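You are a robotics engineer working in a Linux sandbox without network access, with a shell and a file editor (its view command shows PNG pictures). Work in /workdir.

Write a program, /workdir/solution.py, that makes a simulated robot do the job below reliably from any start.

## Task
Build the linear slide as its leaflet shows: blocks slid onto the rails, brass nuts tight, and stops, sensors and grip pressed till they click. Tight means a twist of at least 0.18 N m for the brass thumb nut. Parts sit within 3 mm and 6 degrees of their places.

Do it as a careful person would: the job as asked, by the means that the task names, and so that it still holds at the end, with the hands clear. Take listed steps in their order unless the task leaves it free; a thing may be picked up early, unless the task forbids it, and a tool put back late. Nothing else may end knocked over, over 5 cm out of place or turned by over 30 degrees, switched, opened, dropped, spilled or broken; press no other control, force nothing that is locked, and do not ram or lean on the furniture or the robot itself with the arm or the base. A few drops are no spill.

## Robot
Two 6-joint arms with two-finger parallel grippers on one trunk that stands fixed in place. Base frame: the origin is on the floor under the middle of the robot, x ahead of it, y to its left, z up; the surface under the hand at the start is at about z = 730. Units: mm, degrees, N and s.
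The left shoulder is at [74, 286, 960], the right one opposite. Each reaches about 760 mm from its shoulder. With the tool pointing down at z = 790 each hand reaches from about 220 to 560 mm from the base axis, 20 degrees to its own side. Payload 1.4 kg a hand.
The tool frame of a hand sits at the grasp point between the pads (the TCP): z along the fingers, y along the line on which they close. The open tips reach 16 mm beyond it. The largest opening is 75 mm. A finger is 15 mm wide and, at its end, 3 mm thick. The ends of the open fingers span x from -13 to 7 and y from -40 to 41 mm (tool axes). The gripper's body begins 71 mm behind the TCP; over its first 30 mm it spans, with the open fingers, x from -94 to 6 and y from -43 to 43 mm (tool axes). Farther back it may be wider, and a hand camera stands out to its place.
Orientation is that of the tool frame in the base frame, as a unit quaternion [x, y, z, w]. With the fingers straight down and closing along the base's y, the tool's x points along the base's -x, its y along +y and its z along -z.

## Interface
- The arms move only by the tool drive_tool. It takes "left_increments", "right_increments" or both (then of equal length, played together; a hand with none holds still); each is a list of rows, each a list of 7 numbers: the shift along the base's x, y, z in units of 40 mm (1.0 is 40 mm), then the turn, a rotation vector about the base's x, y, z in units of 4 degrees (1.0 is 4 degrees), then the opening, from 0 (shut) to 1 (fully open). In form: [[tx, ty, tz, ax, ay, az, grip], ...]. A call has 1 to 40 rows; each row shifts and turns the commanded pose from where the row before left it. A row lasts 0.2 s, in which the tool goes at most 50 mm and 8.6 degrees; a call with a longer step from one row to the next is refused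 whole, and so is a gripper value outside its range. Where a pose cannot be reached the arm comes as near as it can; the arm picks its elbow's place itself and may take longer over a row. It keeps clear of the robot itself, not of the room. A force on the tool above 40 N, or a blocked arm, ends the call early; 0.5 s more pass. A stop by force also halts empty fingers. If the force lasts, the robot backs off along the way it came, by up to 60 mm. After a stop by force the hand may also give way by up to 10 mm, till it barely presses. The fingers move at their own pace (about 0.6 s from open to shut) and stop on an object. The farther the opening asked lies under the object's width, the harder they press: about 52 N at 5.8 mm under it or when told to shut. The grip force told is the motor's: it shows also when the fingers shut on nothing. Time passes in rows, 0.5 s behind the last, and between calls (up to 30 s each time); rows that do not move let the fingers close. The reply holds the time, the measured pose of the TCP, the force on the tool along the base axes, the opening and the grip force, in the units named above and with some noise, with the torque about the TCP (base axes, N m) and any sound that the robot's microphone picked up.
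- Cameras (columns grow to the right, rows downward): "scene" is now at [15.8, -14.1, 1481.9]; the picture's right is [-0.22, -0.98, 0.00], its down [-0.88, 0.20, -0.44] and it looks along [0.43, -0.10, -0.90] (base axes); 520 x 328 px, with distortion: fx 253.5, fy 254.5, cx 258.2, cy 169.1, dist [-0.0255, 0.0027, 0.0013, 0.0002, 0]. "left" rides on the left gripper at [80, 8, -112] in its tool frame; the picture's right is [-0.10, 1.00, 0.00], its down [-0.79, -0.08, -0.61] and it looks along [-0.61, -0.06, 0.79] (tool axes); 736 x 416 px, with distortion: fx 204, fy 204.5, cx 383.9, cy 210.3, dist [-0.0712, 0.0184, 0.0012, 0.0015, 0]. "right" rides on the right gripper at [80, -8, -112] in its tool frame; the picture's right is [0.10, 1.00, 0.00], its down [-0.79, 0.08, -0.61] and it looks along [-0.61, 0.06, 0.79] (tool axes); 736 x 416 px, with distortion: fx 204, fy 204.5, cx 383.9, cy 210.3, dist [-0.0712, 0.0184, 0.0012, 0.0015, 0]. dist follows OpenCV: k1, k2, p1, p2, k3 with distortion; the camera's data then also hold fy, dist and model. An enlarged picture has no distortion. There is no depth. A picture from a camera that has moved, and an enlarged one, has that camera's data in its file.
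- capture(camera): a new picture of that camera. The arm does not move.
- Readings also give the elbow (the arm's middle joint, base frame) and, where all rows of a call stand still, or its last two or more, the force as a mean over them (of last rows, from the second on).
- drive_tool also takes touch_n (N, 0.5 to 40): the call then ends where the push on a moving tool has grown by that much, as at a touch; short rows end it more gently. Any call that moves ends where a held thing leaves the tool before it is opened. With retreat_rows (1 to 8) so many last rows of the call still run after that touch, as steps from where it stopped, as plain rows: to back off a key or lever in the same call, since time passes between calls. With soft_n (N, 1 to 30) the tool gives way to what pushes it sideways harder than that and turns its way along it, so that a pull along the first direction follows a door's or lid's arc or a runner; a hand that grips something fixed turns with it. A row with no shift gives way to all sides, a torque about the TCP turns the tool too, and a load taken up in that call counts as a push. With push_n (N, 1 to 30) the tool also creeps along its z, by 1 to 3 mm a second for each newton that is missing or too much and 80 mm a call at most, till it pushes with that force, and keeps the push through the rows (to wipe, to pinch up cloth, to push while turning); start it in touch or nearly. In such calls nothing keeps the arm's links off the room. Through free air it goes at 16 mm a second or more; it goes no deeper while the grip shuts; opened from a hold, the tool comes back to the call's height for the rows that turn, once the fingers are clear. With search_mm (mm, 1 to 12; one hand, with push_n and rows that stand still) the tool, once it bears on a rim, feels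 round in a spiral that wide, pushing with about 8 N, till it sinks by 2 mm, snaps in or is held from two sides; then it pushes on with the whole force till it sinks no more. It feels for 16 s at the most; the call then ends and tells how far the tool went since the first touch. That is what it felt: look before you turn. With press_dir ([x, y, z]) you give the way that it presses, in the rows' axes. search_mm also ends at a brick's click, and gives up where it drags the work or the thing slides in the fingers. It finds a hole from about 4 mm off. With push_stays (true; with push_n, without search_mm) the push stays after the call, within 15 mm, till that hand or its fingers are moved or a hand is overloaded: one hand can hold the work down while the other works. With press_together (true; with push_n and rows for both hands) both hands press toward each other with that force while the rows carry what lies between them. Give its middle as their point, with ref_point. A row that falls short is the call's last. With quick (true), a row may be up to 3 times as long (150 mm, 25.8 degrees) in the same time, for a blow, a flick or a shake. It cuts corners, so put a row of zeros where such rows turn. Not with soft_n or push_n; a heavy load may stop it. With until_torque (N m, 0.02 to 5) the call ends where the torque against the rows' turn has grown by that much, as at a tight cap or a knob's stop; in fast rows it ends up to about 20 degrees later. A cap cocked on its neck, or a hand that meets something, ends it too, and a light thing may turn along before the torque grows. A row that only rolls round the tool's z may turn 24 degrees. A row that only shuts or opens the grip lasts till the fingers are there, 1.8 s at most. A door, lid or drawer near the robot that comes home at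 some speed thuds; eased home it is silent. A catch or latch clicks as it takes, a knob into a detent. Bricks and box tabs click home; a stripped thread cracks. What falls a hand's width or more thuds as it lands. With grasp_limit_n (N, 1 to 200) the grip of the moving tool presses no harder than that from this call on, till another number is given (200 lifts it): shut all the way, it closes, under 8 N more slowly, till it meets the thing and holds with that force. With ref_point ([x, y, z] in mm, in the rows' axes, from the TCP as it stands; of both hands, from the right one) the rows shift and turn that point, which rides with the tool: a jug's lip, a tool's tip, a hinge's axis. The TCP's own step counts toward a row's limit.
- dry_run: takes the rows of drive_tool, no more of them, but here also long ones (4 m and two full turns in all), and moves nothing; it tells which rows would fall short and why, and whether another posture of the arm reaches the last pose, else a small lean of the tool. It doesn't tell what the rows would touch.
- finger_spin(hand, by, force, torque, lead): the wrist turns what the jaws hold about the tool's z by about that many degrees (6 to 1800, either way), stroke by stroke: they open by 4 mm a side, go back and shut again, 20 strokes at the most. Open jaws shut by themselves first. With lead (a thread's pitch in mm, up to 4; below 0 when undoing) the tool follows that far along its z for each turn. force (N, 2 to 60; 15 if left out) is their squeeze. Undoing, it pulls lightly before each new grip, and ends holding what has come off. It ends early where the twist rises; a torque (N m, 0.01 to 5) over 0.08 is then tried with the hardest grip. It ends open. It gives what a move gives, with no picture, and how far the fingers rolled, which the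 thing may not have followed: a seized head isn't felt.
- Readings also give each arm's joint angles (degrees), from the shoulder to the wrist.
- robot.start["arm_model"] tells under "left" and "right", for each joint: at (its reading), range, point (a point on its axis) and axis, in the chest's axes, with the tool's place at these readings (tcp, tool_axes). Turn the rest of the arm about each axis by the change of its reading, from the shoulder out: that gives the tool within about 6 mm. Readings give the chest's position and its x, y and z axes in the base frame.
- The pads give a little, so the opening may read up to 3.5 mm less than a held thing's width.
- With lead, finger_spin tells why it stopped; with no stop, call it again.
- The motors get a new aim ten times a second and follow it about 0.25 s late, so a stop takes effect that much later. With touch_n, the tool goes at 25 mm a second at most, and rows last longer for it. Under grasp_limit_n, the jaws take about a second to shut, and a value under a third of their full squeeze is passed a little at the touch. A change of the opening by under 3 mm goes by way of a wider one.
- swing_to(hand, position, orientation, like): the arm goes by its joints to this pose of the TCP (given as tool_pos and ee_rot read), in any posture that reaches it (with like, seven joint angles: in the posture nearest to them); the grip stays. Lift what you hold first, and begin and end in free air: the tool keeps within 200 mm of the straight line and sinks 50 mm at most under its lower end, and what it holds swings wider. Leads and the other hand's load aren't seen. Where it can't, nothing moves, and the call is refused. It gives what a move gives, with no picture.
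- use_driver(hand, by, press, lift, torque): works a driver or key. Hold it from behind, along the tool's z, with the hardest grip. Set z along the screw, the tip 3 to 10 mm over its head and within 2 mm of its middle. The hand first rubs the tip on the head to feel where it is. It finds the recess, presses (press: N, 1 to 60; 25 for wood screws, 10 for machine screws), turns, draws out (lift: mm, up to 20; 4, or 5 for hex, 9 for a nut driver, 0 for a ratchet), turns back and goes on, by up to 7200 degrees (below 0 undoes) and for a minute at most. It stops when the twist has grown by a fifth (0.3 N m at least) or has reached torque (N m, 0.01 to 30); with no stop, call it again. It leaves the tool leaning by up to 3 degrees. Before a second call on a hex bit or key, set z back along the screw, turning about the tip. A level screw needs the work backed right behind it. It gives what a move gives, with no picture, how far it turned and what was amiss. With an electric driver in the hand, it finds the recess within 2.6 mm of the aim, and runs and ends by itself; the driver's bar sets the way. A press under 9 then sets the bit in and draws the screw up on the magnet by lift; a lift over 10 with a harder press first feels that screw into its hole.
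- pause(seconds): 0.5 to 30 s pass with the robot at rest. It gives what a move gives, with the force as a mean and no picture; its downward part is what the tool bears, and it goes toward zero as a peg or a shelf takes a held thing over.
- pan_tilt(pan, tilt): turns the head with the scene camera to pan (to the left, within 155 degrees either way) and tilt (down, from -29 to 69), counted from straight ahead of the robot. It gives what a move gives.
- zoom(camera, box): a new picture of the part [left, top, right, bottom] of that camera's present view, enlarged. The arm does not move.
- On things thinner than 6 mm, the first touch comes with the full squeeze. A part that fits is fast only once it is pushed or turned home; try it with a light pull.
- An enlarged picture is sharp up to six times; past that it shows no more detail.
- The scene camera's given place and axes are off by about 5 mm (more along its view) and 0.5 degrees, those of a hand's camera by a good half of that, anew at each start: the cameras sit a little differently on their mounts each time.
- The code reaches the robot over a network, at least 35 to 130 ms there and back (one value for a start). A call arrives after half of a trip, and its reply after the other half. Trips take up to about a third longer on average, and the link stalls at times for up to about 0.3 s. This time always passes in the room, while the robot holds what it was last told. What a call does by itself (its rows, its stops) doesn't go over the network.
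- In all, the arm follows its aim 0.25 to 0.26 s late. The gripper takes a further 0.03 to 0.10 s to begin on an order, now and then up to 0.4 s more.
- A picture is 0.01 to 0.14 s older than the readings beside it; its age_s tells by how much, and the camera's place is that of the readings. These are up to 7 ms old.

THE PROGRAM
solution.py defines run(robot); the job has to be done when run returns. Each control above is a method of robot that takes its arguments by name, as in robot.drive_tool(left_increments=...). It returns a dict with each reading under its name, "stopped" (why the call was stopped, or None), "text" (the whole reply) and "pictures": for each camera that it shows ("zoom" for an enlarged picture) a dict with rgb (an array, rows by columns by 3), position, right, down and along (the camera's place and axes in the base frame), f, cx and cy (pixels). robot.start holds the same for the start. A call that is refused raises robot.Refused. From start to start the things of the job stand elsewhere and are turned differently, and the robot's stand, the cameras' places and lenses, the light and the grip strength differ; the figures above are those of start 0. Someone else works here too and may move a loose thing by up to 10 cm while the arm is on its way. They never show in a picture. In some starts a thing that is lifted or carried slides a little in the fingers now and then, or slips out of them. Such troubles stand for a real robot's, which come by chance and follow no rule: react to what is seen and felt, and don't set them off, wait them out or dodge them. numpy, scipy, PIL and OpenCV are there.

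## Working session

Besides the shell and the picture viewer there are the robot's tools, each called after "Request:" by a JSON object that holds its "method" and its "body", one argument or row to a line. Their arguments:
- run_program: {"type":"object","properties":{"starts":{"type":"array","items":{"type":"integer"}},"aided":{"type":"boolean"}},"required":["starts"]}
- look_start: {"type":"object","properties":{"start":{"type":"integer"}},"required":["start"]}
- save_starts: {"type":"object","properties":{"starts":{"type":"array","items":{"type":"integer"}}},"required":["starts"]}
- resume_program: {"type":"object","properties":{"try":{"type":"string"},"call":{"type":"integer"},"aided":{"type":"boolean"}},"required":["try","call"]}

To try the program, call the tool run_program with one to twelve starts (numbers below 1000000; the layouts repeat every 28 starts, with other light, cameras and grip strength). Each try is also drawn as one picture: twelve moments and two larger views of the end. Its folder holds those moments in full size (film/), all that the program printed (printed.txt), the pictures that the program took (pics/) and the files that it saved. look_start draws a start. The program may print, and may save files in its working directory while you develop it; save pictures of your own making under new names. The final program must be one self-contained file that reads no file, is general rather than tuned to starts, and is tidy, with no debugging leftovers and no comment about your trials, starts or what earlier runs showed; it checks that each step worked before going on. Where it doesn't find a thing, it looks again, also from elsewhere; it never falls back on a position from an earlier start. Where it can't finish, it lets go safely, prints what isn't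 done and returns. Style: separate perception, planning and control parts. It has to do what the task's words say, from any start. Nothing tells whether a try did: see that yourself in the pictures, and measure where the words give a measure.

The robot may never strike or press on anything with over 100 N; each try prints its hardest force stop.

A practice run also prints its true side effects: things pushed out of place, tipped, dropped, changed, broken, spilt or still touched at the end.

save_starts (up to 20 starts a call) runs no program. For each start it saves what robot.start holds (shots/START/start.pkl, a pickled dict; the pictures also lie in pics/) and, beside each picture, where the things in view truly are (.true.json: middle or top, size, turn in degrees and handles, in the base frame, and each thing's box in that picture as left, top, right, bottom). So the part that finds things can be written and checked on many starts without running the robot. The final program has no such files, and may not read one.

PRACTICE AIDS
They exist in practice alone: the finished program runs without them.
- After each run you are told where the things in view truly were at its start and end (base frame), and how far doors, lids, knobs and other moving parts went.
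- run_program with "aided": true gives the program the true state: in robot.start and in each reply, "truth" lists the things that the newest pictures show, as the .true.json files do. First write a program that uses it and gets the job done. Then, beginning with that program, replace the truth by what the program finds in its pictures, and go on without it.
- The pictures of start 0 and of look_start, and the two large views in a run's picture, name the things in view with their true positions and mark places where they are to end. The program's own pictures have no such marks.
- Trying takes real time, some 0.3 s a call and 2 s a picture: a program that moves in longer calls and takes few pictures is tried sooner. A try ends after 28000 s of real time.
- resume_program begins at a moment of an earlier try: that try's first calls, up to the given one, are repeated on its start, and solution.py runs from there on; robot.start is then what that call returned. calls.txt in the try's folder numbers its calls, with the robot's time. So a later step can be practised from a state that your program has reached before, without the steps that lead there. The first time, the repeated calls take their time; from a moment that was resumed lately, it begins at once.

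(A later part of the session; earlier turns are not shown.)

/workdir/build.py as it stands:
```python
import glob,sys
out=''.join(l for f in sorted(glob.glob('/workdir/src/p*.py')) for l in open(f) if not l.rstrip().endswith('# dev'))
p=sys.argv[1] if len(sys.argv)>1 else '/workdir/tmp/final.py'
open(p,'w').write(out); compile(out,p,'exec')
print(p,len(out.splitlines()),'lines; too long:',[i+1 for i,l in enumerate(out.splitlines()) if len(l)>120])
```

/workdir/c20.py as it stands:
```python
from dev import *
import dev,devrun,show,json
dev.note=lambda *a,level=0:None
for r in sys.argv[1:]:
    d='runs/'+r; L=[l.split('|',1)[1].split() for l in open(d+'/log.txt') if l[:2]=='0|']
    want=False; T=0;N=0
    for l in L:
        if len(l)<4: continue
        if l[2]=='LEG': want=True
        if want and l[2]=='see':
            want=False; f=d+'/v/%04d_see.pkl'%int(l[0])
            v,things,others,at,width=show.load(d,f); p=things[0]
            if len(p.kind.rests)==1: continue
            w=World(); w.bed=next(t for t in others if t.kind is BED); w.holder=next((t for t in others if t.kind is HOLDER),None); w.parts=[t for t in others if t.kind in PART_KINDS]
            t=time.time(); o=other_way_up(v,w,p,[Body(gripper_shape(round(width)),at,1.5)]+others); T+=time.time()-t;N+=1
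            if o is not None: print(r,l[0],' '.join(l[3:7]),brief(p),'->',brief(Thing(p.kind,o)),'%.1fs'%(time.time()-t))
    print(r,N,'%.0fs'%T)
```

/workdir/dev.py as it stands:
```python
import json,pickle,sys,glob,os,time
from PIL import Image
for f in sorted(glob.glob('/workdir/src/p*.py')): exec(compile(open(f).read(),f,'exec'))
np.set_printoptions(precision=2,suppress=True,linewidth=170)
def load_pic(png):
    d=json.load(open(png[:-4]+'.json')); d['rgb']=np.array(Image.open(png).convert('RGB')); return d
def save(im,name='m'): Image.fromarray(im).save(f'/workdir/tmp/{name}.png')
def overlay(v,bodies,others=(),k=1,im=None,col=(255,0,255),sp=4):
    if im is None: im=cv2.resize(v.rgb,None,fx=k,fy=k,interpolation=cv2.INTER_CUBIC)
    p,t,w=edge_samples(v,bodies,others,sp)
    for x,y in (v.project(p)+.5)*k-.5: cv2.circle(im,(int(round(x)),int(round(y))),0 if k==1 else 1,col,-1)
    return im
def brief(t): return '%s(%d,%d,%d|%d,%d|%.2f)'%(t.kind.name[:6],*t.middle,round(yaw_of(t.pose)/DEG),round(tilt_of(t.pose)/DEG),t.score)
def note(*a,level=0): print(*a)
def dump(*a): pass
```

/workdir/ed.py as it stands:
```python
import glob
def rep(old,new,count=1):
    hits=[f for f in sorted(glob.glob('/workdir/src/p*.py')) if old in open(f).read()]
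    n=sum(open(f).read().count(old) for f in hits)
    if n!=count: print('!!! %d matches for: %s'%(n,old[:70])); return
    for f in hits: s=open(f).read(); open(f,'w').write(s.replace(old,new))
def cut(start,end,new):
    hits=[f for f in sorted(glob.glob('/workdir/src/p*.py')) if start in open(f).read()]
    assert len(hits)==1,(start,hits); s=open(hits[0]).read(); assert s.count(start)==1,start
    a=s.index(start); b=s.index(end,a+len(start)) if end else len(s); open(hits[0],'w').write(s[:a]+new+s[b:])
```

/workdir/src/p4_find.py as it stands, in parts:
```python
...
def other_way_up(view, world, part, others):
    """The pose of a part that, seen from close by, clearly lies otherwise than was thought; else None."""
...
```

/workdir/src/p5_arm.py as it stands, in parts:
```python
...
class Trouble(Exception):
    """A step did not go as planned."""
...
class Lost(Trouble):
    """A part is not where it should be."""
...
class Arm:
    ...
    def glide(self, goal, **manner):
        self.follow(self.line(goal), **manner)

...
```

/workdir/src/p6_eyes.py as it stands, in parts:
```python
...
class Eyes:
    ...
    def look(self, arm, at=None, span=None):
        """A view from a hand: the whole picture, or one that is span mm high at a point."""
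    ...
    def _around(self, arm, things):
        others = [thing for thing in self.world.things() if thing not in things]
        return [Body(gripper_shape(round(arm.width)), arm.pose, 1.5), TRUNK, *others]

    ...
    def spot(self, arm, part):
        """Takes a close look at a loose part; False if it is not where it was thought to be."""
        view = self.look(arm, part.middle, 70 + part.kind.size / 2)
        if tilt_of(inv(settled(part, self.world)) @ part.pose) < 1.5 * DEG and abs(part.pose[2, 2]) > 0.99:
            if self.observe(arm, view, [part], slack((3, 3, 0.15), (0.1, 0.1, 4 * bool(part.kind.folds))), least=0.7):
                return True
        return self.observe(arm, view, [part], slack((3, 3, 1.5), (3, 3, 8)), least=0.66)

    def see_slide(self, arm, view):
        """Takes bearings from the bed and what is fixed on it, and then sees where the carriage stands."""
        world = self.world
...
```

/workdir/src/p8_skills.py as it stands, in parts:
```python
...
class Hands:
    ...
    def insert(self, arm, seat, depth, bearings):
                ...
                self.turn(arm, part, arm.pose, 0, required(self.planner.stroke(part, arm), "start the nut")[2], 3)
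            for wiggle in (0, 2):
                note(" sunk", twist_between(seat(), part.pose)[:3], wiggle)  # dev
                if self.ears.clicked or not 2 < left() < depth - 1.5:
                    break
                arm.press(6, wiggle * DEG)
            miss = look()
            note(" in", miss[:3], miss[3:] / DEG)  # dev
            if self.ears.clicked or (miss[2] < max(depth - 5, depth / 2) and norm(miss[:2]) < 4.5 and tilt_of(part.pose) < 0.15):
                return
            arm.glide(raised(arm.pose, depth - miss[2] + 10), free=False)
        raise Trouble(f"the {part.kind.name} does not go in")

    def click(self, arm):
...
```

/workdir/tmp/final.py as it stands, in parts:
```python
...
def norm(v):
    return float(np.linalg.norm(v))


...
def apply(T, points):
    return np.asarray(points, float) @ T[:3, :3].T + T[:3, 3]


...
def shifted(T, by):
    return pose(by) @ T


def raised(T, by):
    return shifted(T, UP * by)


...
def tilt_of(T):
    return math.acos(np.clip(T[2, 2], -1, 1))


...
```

```bash
cd /workdir && export OMP_NUM_THREADS=1 && cat > tmp/e.py <<'EOF'
from ed import *
rep('''        view = self.look(arm, part.middle, 70 + part.kind.size / 2)
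''','''        view = self.look(arm, part.middle, 70 + part.kind.size / 2)
        seen = other_way_up(view, self.world, part, self._around(arm, [part]))
        if seen is not None:
            thought, part.pose = part.pose, seen
            if thought[:3, 2] @ seen[:3, 2] < 0.95:
                raise Trouble(f"the {part.kind.name} lies otherwise than it seemed")
            part.pose = shifted(thought, part.middle - apply(thought, part.kind.middle))
''')
rep('''            if self.ears.clicked or (miss[2] < max(depth - 5, depth / 2) and norm(miss[:2]) < 4.5 and tilt_of(part.pose) < 0.15):
                return
            arm.glide(raised(arm.pose, depth - miss[2] + 10), free=False)
        raise Trouble(f"the {part.kind.name} does not go in")
''','''            sunk = -4 < miss[2] < max(depth - 5, depth / 2)
            if self.ears.clicked or (sunk and norm(miss[:2]) < 4.5 and tilt_of(part.pose) < 0.15):
                return
            arm.glide(raised(arm.pose, depth - miss[2] + 10), free=False)
        raise Lost(part, "does not go in")
''')
EOF
PYTHONPATH=. python tmp/e.py
sed -i "s/if want and l\[2\]=='see':/if l[2]=='see' and l[3] in('nut','stop','grip','blue','yellow','block') and (l[4]=='1' or l[5]=='1') and l[0]!=want:/; s/want=False; f=/want=l[0]; f=/; /if l\[2\]=='LEG'/d" c20.py
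python c20.py 030_start8 030_start10 030_start11 024_start4 024_start5 024_start6 > tmp/a.txt & python c20.py 030_start2 030_start14 030_start17 030_start19 023_start0 023_start7 > tmp/b.txt; wait; cat tmp/a.txt tmp/b.txt | cut -c1-130; grep -h ' in \[' runs/0{24,30}_*/log.txt | sed 's/.*in \[//; s/\].*//' | awk '$3<-1.5' | head; cat src/p5_arm.py
```

```text
030_start8 1098 grip 1 0.56 118 grip(297,137,743|-98,91|1.00) -> grip(298,142,742|0,0|1.00) 0.6s
030_start8 1124 grip 1 0.57 117 grip(297,136,743|-98,90|1.00) -> grip(298,142,742|0,0|1.00) 0.6s
030_start8 1131 grip 1 0.41 108 grip(299,141,743|73,91|1.00) -> grip(299,141,743|0,0|1.00) 0.6s
030_start8 62 14s
030_start10 979 nut 1 0.79 198 nut(276,-87,735|105,0|1.00) -> nut(276,-85,737|-180,180|1.00) 0.8s
030_start10 47 10s
030_start11 1022 grip 1 0.33 78 grip(319,385,739|149,179|1.00) -> grip(319,385,744|0,0|1.00) 0.6s
030_start11 49 17s
024_start4 1122 grip 1 0.47 117 grip(261,472,743|61,89|1.00) -> grip(262,473,743|0,0|1.00) 0.6s
024_start4 46 12s
024_start5 382 stop 1 0.19 144 stop(392,-169,758|15,1|1.00) -> stop(405,-167,738|-180,180|1.00) 1.0s
024_start5 387 stop 1 0.55 126 stop(402,-167,741|173,92|1.00) -> stop(406,-166,738|180,180|1.00) 0.9s
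024_start5 59 10s
024_start6 55 6s
030_start2 48 7s
030_start14 52 19s
030_start17 49 10s
030_start19 58 12s
023_start0 404 stop 1 0.43 124 stop(198,-305,759|-30,0|1.00) -> stop(202,-307,739|180,180|1.00) 1.0s
023_start0 482 stop 1 0.32 62 stop(244,-239,742|35,89|1.00) -> stop(245,-237,738|-180,180|1.00) 0.9s
023_start0 67 13s
023_start7 761 stop 1 0.33 134 stop(278,-428,759|-60,0|1.00) -> stop(285,-440,739|180,180|1.00) 0.9s
023_start7 60 23s
 0.73 -0.47 -1.67
-1.7  -1.54 -1.7 
-1.77 -0.92 -1.59
 0.53 -1.16 -1.68
-0.59 -0.1  -9.31
-2.18 -1.46 -1.52


# ---------------------------------------------------------------------------------------------------
# Control: one soft arm
# ---------------------------------------------------------------------------------------------------

class Trouble(Exception):
    """A step did not go as planned."""


class Stopped(Trouble):
    """The robot has ended a move by itself."""


class Lost(Trouble):
    """A part is not where it should be."""

    def __init__(self, part, how):
        super().__init__(f"the {part.kind.name} {how}")
        self.part = part


def required(result, task):
    if not result:
        raise Trouble(f"could not {task}")
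    return result


class Calibration:
    """A Kalman filter that learns from pictures where the tool truly is for given joint readings."""

    OFFSET, BACKLASH, SAG, TOOL, BASE = np.s_[0:6], np.s_[6:12], np.s_[12:15], np.s_[15:21], np.s_[21:27]
    PLAY, DRIFT, PASSING = np.s_[27:33], np.s_[33:36], np.s_[27:36]
    SPREAD = np.r_[np.r_[1.2, 1.6, 2, 3, 2.5, 3, [0.07] * 6, 0.6, 0.6, 0.8] * DEG, [0.8] * 3, [0.4 * DEG] * 3,
                   6, 6, 1.5, np.r_[0.15, 0.15, 0.6, 0.12, 0.05, 0.05, 0.15, 0.15, 0.15] * DEG, [0.6] * 3]

    def __init__(self, kinematics):
        self.kinematics = kinematics
        self.state, self.cov = np.zeros(36), np.diag(self.SPREAD ** 2)
        self.state[self.BACKLASH] = -np.array([0.18, 0.06, 0.02, 0.08, 0.05, 0.06]) * DEG
        self.side = np.zeros(6)

    def _loads(self, q):
        T, points, axes = self.kinematics.chain(q)
        return np.cross(axes[1:4], apply(T, (-44, 0, -100)) - points[1:4])[:, 2] / (-450, -280, -140)

    def _bent(self, q):
        x = self.state
        bent = q + x[self.OFFSET] + x[self.BACKLASH] * self.side + x[self.PLAY]
        bent[1:4] += x[self.SAG] * self._loads(q)
        return bent

    def pose(self, q):
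        x = self.state
        T = self.kinematics.forward(self._bent(q)) @ nudged(np.eye(4), x[self.TOOL])
        return shifted(nudged(np.eye(4), x[self.BASE]) @ T, x[self.DRIFT])

    def jacobian(self, q, at=(0, 0, 0)):
        return self.kinematics.jacobian(self._bent(q), at)

    def unplaced(self, T):
        """Poses as the bare kinematics have them, without the errors at their two ends."""
        x = self.state
        return inv(nudged(np.eye(4), x[self.BASE])) @ shifted(T, -x[self.DRIFT]) @ inv(nudged(np.eye(4), x[self.TOOL]))

    def rough_joints(self, T):
        q = self.kinematics.inverse(self.unplaced(T))[0] - self.state[self.OFFSET]
        q[..., 1:4] -= self.state[self.SAG] * self._loads(q.reshape(-1, 6).mean(0))
        return q

    def joints(self, T):
        """The readings at which the tool truly has a pose."""
        q = self.rough_joints(T)
        return q + self.kinematics.inverse(self.unplaced(T))[0] - self._bent(q)

    def moved(self, by):
        self.side = np.clip(self.side + by / (0.2 * DEG), -1, 1)
        kept = np.ones(36)
        kept[self.PASSING] = 0.98 * math.exp(-norm(by) / (20 * DEG))
        self.state = self.state * kept
        self.cov = self.cov * np.outer(kept, kept) + np.diag((1 - kept ** 2) * self.SPREAD ** 2)

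    def rates(self, q, point):
        """The twist about a point that each state gives to the tool."""
        T = self.pose(q)
        J = self.jacobian(q, apply(inv(T), point))

        def lever(origin):
            return np.block([[np.eye(3), np.cross(np.eye(3), point - origin).T], [np.zeros((3, 3)), np.eye(3)]])

        return np.hstack([J, J * self.side, J[:, 1:4] * self._loads(q), lever(T[:3, 3]) @ np.kron(np.eye(2), T[:3, :3]),
                          lever(np.zeros(3)), J, np.eye(6)[:, :3]])

    def learn(self, rates, expected, twist, left):
        """Takes in a measured twist whose covariance has shrunk from expected to left."""
        gain = self.cov @ rates.T @ np.linalg.inv(expected)
        self.state = self.state + gain @ twist
        self.cov = self.cov - gain @ (expected - left) @ gain.T
        self.cov = (self.cov + self.cov.T) / 2


class Arm:
    """Moves an arm joint by joint. A joint stays put until its aim leads it by enough to overcome its friction."""

    STIFFNESS = np.array([80, 80, 80, 10, 10, 10]) * 1000.0
    LEAST_STEP = np.array([0.1, 0.12, 0.15, 0.03, 0.04, 0.1]) * DEG
    LEADS = np.array([[-0.45, -1.9, -1.05, -0.95, -0.75, -0.85], [0.45, 1.35, 1.05, 0.95, 0.75, 0.85]]) * DEG

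    def __init__(self, robot, hand, ears):
        self.robot, self.hand, self.ears, self.side = robot, hand, ears, 1 if hand == "left" else -1
        self.kinematics = Kinematics(hand)
        self.calibration = Calibration(self.kinematics)
        self.leads = self.LEADS.copy()
        self.opening = self.width = robot.start[hand + "_gripper_width"]
        self.q = self._joints_in(robot.start)
        self.command = self.kinematics.forward(self.q)
        self.lens = View(robot.start["pictures"][hand])
        self.told_mount = inv(self.command) @ self.lens.told
        self.mount = self.told_mount.copy()
        self.held = self.in_hand = self.taken_from = None
        self.aim, self.readings = self.q, robot.start[hand + "_joint angles"]
        self.astray = False

    @property
    def pose(self):
        return self.calibration.pose(self.q)

    def _joints_in(self, reply):
        """The joint readings, made finer by the reading of the tool's pose."""
        q = self.kinematics.from_readings(reply[self.hand + "_joint angles"])
        read = pose(reply[self.hand + "_tool_pos"], quat_matrix(reply[self.hand + "_ee_rot"]))
        weights = 1 / np.r_[[0.1] * 3, [0.05 * DEG] * 3, [0.03 * DEG] * 6]
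        rates = np.vstack([self.kinematics.jacobian(q), np.eye(6)]) * weights[:, None]
        misses = np.r_[twist_between(self.kinematics.forward(q), read), np.zeros(6)] * weights
        return q + np.linalg.lstsq(rates, misses, rcond=None)[0]

    def arrive(self, q):
        self.calibration.moved(q - self.q)
        self.q = q
        self.carry_along()

    def carry_along(self):
        if self.held is not None:
            self.held.pose = self.pose @ self.in_hand

    def bracing(self, q, force=(0, 0, 0)):
        """How far the aims must lead for the pinch to give a force and to bear its load."""
        torques = self.kinematics.jacobian(q, PINCH)[:3].T @ force
        if self.held is not None:
            middle = apply(self.in_hand, self.held.kind.middle)
            torques = torques + self.kinematics.jacobian(q, middle)[2] * self.held.kind.weight
        return torques / self.STIFFNESS

    def lead(self, ways):
        """The lead for joints that go up (1), go down (-1) or rest (0)."""
        return self.leads.mean(0) + np.asarray(ways) * (self.leads[1] - self.leads[0]) / 2

    def resting_aim(self):
        return self.q + self.lead(0) + self.bracing(self.q)

    def _take_in(self, reply):
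        self.arrive(self._joints_in(reply))
        self.width, self.readings = reply[self.hand + "_gripper_width"], reply[self.hand + "_joint angles"]
        self.ears.listen(reply)
        self.astray = bool(reply["stopped"]) or any(cue in reply["text"] for cue in ("out of reach", "the measured"))

    def aim_anew(self):
        """Sets the robot's aim afresh to where the arm rests; any stop or shortfall leaves that aim unknown."""
        aim = self.resting_aim()
        command = self.kinematics.forward(aim)
        try:
            self._take_in(self.robot.swing_to(hand=self.hand, position=command[:3, 3].tolist(),
                                              orientation=quaternion(command).tolist(), like=list(self.readings)))
        except self.robot.Refused:
            note("RESYNC refused", self.astray)  # dev
            if not self.astray:
                return
            aim, command = self.q, self.kinematics.forward(self.q)
        note("RESYNC", not self.astray, (self.resting_aim() - aim) / DEG, level=int(not self.astray and norm(self.resting_aim() - aim) < 0.3 * DEG))  # dev
        self.aim, self.command = aim, command

    def play(self, aims, openings=None, **options):
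        """Sends joint aims, one to a row, as rows of tool increments."""
        rows = []
        for aim, self.opening in zip(aims, np.broadcast_to(self.opening if openings is None else openings, len(aims))):
            goal = self.kinematics.forward(aim)
            step = twist_between(self.command, goal)
            count = math.ceil(max(norm(step[:3]) / 49, norm(step[3:]) / (8.5 * DEG), 1))
            row = np.r_[step[:3] / 40 / count, step[3:] / (4 * DEG) / count, min(self.opening / FULL_OPENING, 1)]
            rows += [row.tolist()] * count
            self.aim, self.command = aim, goal
        for first in range(0, len(rows), 40):
            was_astray, lost = self.astray, None
            try:
                reply = self.robot.drive_tool(**{self.hand + "_increments": rows[first:first + 40]}, **options)
            except self.robot.Refused as refusal:
                self.astray = True
                self.aim_anew()
                raise Stopped(str(refusal)) from refusal
            self._take_in(reply)
            stop = reply["stopped"] or (self.astray and f"the {self.hand} arm fell short")
            if self.held is not None and (self.width < 1.5 or "left the tool" in (stop or "")):
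                lost, self.held = self.held, None
            self.astray |= was_astray
            if self.astray:
                self.aim_anew()
            if lost is not None:
                raise Lost(lost, "slipped out of the fingers")
            if stop:
                raise Stopped(stop)

    def timed(self, path, pace):
        """Points of a joint path, at most pace mm apart and closer near its ends."""
        poses = [self.kinematics.forward(q) for q in path]
        steps = np.array([twist_between(a, b) for a, b in zip(poses, poses[1:])])
        lengths = np.maximum(np.linalg.norm(steps[:, :3], axis=1) / pace,
                             np.linalg.norm(steps[:, 3:], axis=1) / (min(pace / 2, 8) * DEG))
        marks = np.r_[0, np.cumsum(lengths + 1e-9)]
        shares = [0.6, 0.2] if marks[-1] < 0.8 else [0.45] + [1.0] * math.ceil(marks[-1] - 1.2) + [0.55, 0.2]
        at = np.cumsum(shares) / sum(shares) * marks[-1]
        return np.column_stack([np.interp(at, marks, column) for column in np.transpose(path)])

    def follow(self, path, pace=12.0, opening=None, free=True, force=(0, 0, 0), tries=3):
        """Goes along a joint path, and in free air learns from where it ends how much lead each joint needs."""
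        start = self.q
        path = np.vstack([start, path])
        idle = np.abs(path - start).max(0) < self.LEAST_STEP
        path[:, idle] = start[idle]
        ways, run, aims, last = np.zeros(6), np.zeros(6), [], start
        for q in self.timed(path, pace):
            step, last = q - last, q
            ways = np.where(np.abs(step) > np.where(ways == 0, 0, 0.03 * DEG), np.sign(step), ways)
            run = np.where(run * ways < 0, 0, run) + step
            aims.append(q + self.lead(ways) + self.bracing(q, force))
        self.arrive(last - run)
        try:
            self.play(aims + aims[-1:], opening)
        except Stopped as stop:
            # At full stretch the lead alone can be taken for a blocked arm.
            note("STOPPED", stop, (last - self.q) / DEG)  # dev
            if "blocked" not in str(stop) or tries == 1:
                raise
            rest = path[np.linalg.norm(path[:-1] - self.q, axis=1).argmin() + 1:]
            if apart(self.kinematics.forward(last), self.kinematics.forward(self.q)) > 6:
                self.follow(rest, pace, opening, False, force, tries - 1)
            return
        note("follow", self.hand[0], "run", run / DEG, "miss", (last - self.q) / DEG, "lead", self.lead(ways) / DEG, "q", self.q / DEG, pace, free, self.held and self.held.kind.name, level=1)  # dev
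        if free:
            miss = np.clip(last - self.q, -0.8 * DEG, 0.8 * DEG)
            for row, way in enumerate(SIGNS):
                self.leads[row] += np.where(ways == way, 0.25, 0.08 * np.abs(ways)) * miss * (1 if pace < 20 else 0.5)
            self.leads = np.clip(self.leads, self.LEADS - 0.6 * DEG, self.LEADS + 0.6 * DEG)

    def trim(self, step, loaded=False):
        """A small step of some joints. One that has stuck gets more lead; if loaded, the others keep up their push."""
        rest = self.aim if loaded else self.resting_aim()
        fresh = self.q + self.lead(np.sign(step)) + self.bracing(self.q)
        kept = np.where(step > 0, np.maximum(fresh, self.aim), np.minimum(fresh, self.aim))
        aim, goal = np.where(np.abs(step) < self.LEAST_STEP, rest, kept + step), self.q + step
        with contextlib.suppress(Stopped):
            self.play([aim - step / 4, aim, aim])
        note("trim", self.hand[0], step / DEG, (goal - self.q) / DEG, (kept - fresh) / DEG, level=1)  # dev

    def trunk_gaps(self, tools, opening):
        """How far poses are from those that the controller refuses as too near the trunk. It goes by its readings."""
        read = np.array([self.kinematics.forward(q) for q in self.calibration.rough_joints(tools)])
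        return TRUNK.gaps(read, guard_balls(round(opening)))

    def skirting(self, T):
        """A pose over the mat, moved ahead as far as it takes to pass the trunk."""
        margin = min(0.6 * (apply(T, TIP)[2] - MAT_Z - 12), 18)
        for _ in range(4 if T[0, 3] < 350 else 0):
            T = shifted(T, (max(margin - self.trunk_gaps(T[None], self.width)[0], 0), 0, 0))
        return T

    def line(self, goal, start=None):
        """The joint path along a straight line."""
        start = self.pose if start is None else start
        count = int(max(apart(start, goal) / 8, norm(twist_between(start, goal)[3:]) / (5 * DEG))) + 1
        return [self.calibration.joints(self.skirting(between(start, goal, (i + 1) / count))) for i in range(count)]

    def glide(self, goal, **manner):
        self.follow(self.line(goal), **manner)

    def shove(self, start, shift):
        """Goes slowly from a pose by a shift, in stages, and gives up when the hand lags as if against a jam."""
        count = math.ceil(norm(shift) / 30)
        for stage in range(count):
            goal = shifted(start, shift * (stage + 1) / count)
            self.follow(self.line(goal), pace=8.0, free=False)
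            note(" shove", twist_between(self.pose @ pose(TIP), goal @ pose(TIP))[:3])  # dev
            if apart(self.pose, goal) > 15:
                self.play([self.resting_aim()] * 2)
                break

    def wrist_step(self, miss, at, along, yaw_matters):
        """The wrist's turn that removes a miss of a tool point, as far as it lies across a direction."""
        across = np.eye(3) - np.outer(along, along)
        weights = np.zeros((6, 6))
        weights[:3, :3] = across / 0.15
        weights[3:, 3:] = np.diag([1 / 1.5, 1 / 1.5, 1 / (0.15 if yaw_matters else 1.0)]) / DEG
        J = self.calibration.jacobian(self.q, at)
        return np.r_[0, 0, 0, np.linalg.lstsq(weights @ J[:, 3:], weights @ miss, rcond=None)[0]]

    def sinking_way(self, at):
        """The direction in which a tool point sinks when only the shoulder turns."""
        return unit(self.calibration.jacobian(self.q, at)[:3, 1])

    def shoulder_step(self, depth):
        """The turn of the shoulder alone that lowers the pinch by a depth."""
        return np.eye(6)[1] * -depth / self.calibration.jacobian(self.q, PINCH)[2, 1]

    def dip(self, depth):
        """Lowers the tool along the sinking way, on which no other joint can jerk it aside."""
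        self.follow([self.q + self.shoulder_step(depth)], pace=4.0, free=False)

    def press(self, force, wiggle=0.0):
        """Builds up a downward force, holds it while the wrist may wiggle, and takes it off again."""
        rest = self.resting_aim()
        full = self.q + self.lead((0, 1, 0, 0, 0, 0)) + self.bracing(self.q, -UP * force)
        ramp = [rest + share * (full - rest) for share in np.linspace(0, 1, int(force / 5) + 3)[1:]]
        swirl = [full + np.r_[0, 0, 0, math.cos(a), math.sin(a), 0] * wiggle for a in np.arange(0, 12.6, 1.05) if wiggle]
        with contextlib.suppress(Stopped):
            self.play(ramp + swirl + [full] * 2)
        note("  force", force, self.robot.last[self.hand + "_contact_force"], (full - self.q) / DEG, apply(self.pose, PINCH))  # dev
        self.play([(full + self.resting_aim()) / 2, self.resting_aim()])

    def rock(self, force, turn):
        """Twists what the fingers hold to and fro about the upright while they give a force, and ends at a turn."""
        rest = self.resting_aim() + self.bracing(self.q, force)
        way = self.kinematics.jacobian(self.q)[5] * self.STIFFNESS[5] / self.STIFFNESS * np.sign(turn)
        with contextlib.suppress(Stopped):
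            self.play([rest + way * angle * DEG for angle in (-3, -3, 3, 3, min(abs(turn) / DEG, 2))])

    def twist(self):
        """The clockwise twist in N m that the hand gives about the upright, from the lag of its roll less friction."""
        lag = self.q[5] + self.LEADS[0, 5] - self.aim[5]
        return lag * self.STIFFNESS[5] / 1000 * -self.pose[2, 2]

    def set_fingers(self, opening, **options):
        self.play([self.resting_aim()] * 3, [self.opening, opening, opening], **options)

    def settle(self, goal, across, height, free=True):
        """Brings the pinch to a goal, first with the whole arm and then with the wrist, which moves more finely."""
        goal = self.skirting(goal)
        for _ in range(5):
            miss = twist_between(self.pose @ pose(PINCH), goal @ pose(PINCH))
            if abs(miss[2]) > height or norm(miss[:2]) > 6 or norm(miss[3:]) > 4 * DEG:
                self.glide(goal, free=free)
            elif norm(miss[:2]) > across or abs(miss[5]) > 1.5 * DEG:
                self.trim(self.wrist_step(miss, PINCH, UP, True), loaded=not free)
            else:
                break
        note(" settle", twist_between(self.pose @ pose(PINCH), goal @ pose(PINCH))[:3], _)  # dev
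        required(apart(self.pose, goal) < 9, f"bring the {self.hand} hand to its place")
```

```bash
cd /workdir && cat > tmp/e.py <<'EOF'
from ed import *
rep('''            thought, part.pose = part.pose, seen
            if thought[:3, 2] @ seen[:3, 2] < 0.95:
                raise Trouble(f"the {part.kind.name} lies otherwise than it seemed")
            part.pose = shifted(thought, part.middle - apply(thought, part.kind.middle))
''','''            part.pose = seen
            raise Trouble(f"the {part.kind.name} lies otherwise than it seemed")
''')
EOF
PYTHONPATH=. python tmp/e.py; python build.py; cat solution.py; ls tmp/fast tmp/hook.py tmp/resume.txt; export OMP_NUM_THREADS=1; timeout 250 python c4.py 9 2>&1 | tail -8; df -h . | tail -1
```

```text
/workdir/tmp/final.py 2730 lines; too long: [354, 497, 1090, 1538, 2596]
import sys; sys.path.insert(0,'/workdir')
import dev,devrun,os
def again(p,r):
    job=devrun.get(p,r)
    for a,b in zip(job.steps,dev.leaflet()):
        for s,t in zip(a.sites,b.sites): s.place,s.depth=t.place,t.depth
    if os.path.exists('/workdir/tmp/hook.py'):
        g={}; exec(open('/workdir/tmp/hook.py').read(),g); return g['hook'](job)
    job.run()
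def run(robot):
    f='/workdir/tmp/resume.txt'
    if os.path.exists('/workdir/tmp/fast'):
        dev.Hands.run_down=dev.Hands.tighten=lambda s,nut:None
    if robot.start['time']>0 and os.path.exists(f):
        p=open(f).read().strip(); devrun.go(robot,lambda r:again(p,r),int(p[-8:-4]))
    else: devrun.go(robot,dev.run)
                                                 ~~^^^
  File "/workdir/c4.py", line 9, in mk
    if n=='leaflet': w.leaflet=Thing(Kind("leaflet",1,None,1,Shape().bulk(rectangle(l,10,0,y=2),rectangle(l,10,290,y=95)),[box(l,200,0,90,y=100),box(l,180,90,290,y=110)]),T)
                                     ~~~~^^^^^^^^^^^^^^^^^^^^^^^^^^^^^^^^^^^^^^^^^^^^^^^^^^^^^^^^^^^^^^^^^^^^^^^^^^^^^^^^^^^^^^^^^^^^^^^^^^^^^^^^^^^^^^^^^^^^^^^^^^^^^^^^^
  File "/workdir/src/p2_kinds.py", line 124, in __init__
    self.name, self.count, self.colours, self.folds = name, count, colours.split(), folds
                                                                   ^^^^^^^^^^^^^
AttributeError: 'NoneType' object has no attribute 'split'
/dev/vda        252G  6.5G   75G   8% /
ls: cannot access 'tmp/fast': No such file or directory
ls: cannot access 'tmp/hook.py': No such file or directory
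ls: cannot access 'tmp/resume.txt': No such file or directory
```

```bash
cd /workdir && sed -i 's/Kind("leaflet",1,None/Kind("leaflet",1,""/' c4.py && export OMP_NUM_THREADS=1; timeout 250 python c4.py 9 2>&1 | tail -6 | cut -c1-250
```

```text
9 rai:r1/20 rai:l1/15 blo:r4/40[l0/15] blo:r1/10[r0/5] blo:r2/25[l0/5] blo:r3/-15[r0/5] sto:r1/25 sto:r1/20 sto:r2/35 sto:r8/60['r0/5', 'l0/5', 'l0/15', 'r0/15'] tab:l0/15 nut:r3/25[l135/30] nut:r1/15[r150/20] nut:r2/5[l195/10] nut:r5/5[r195/10] gri:
```

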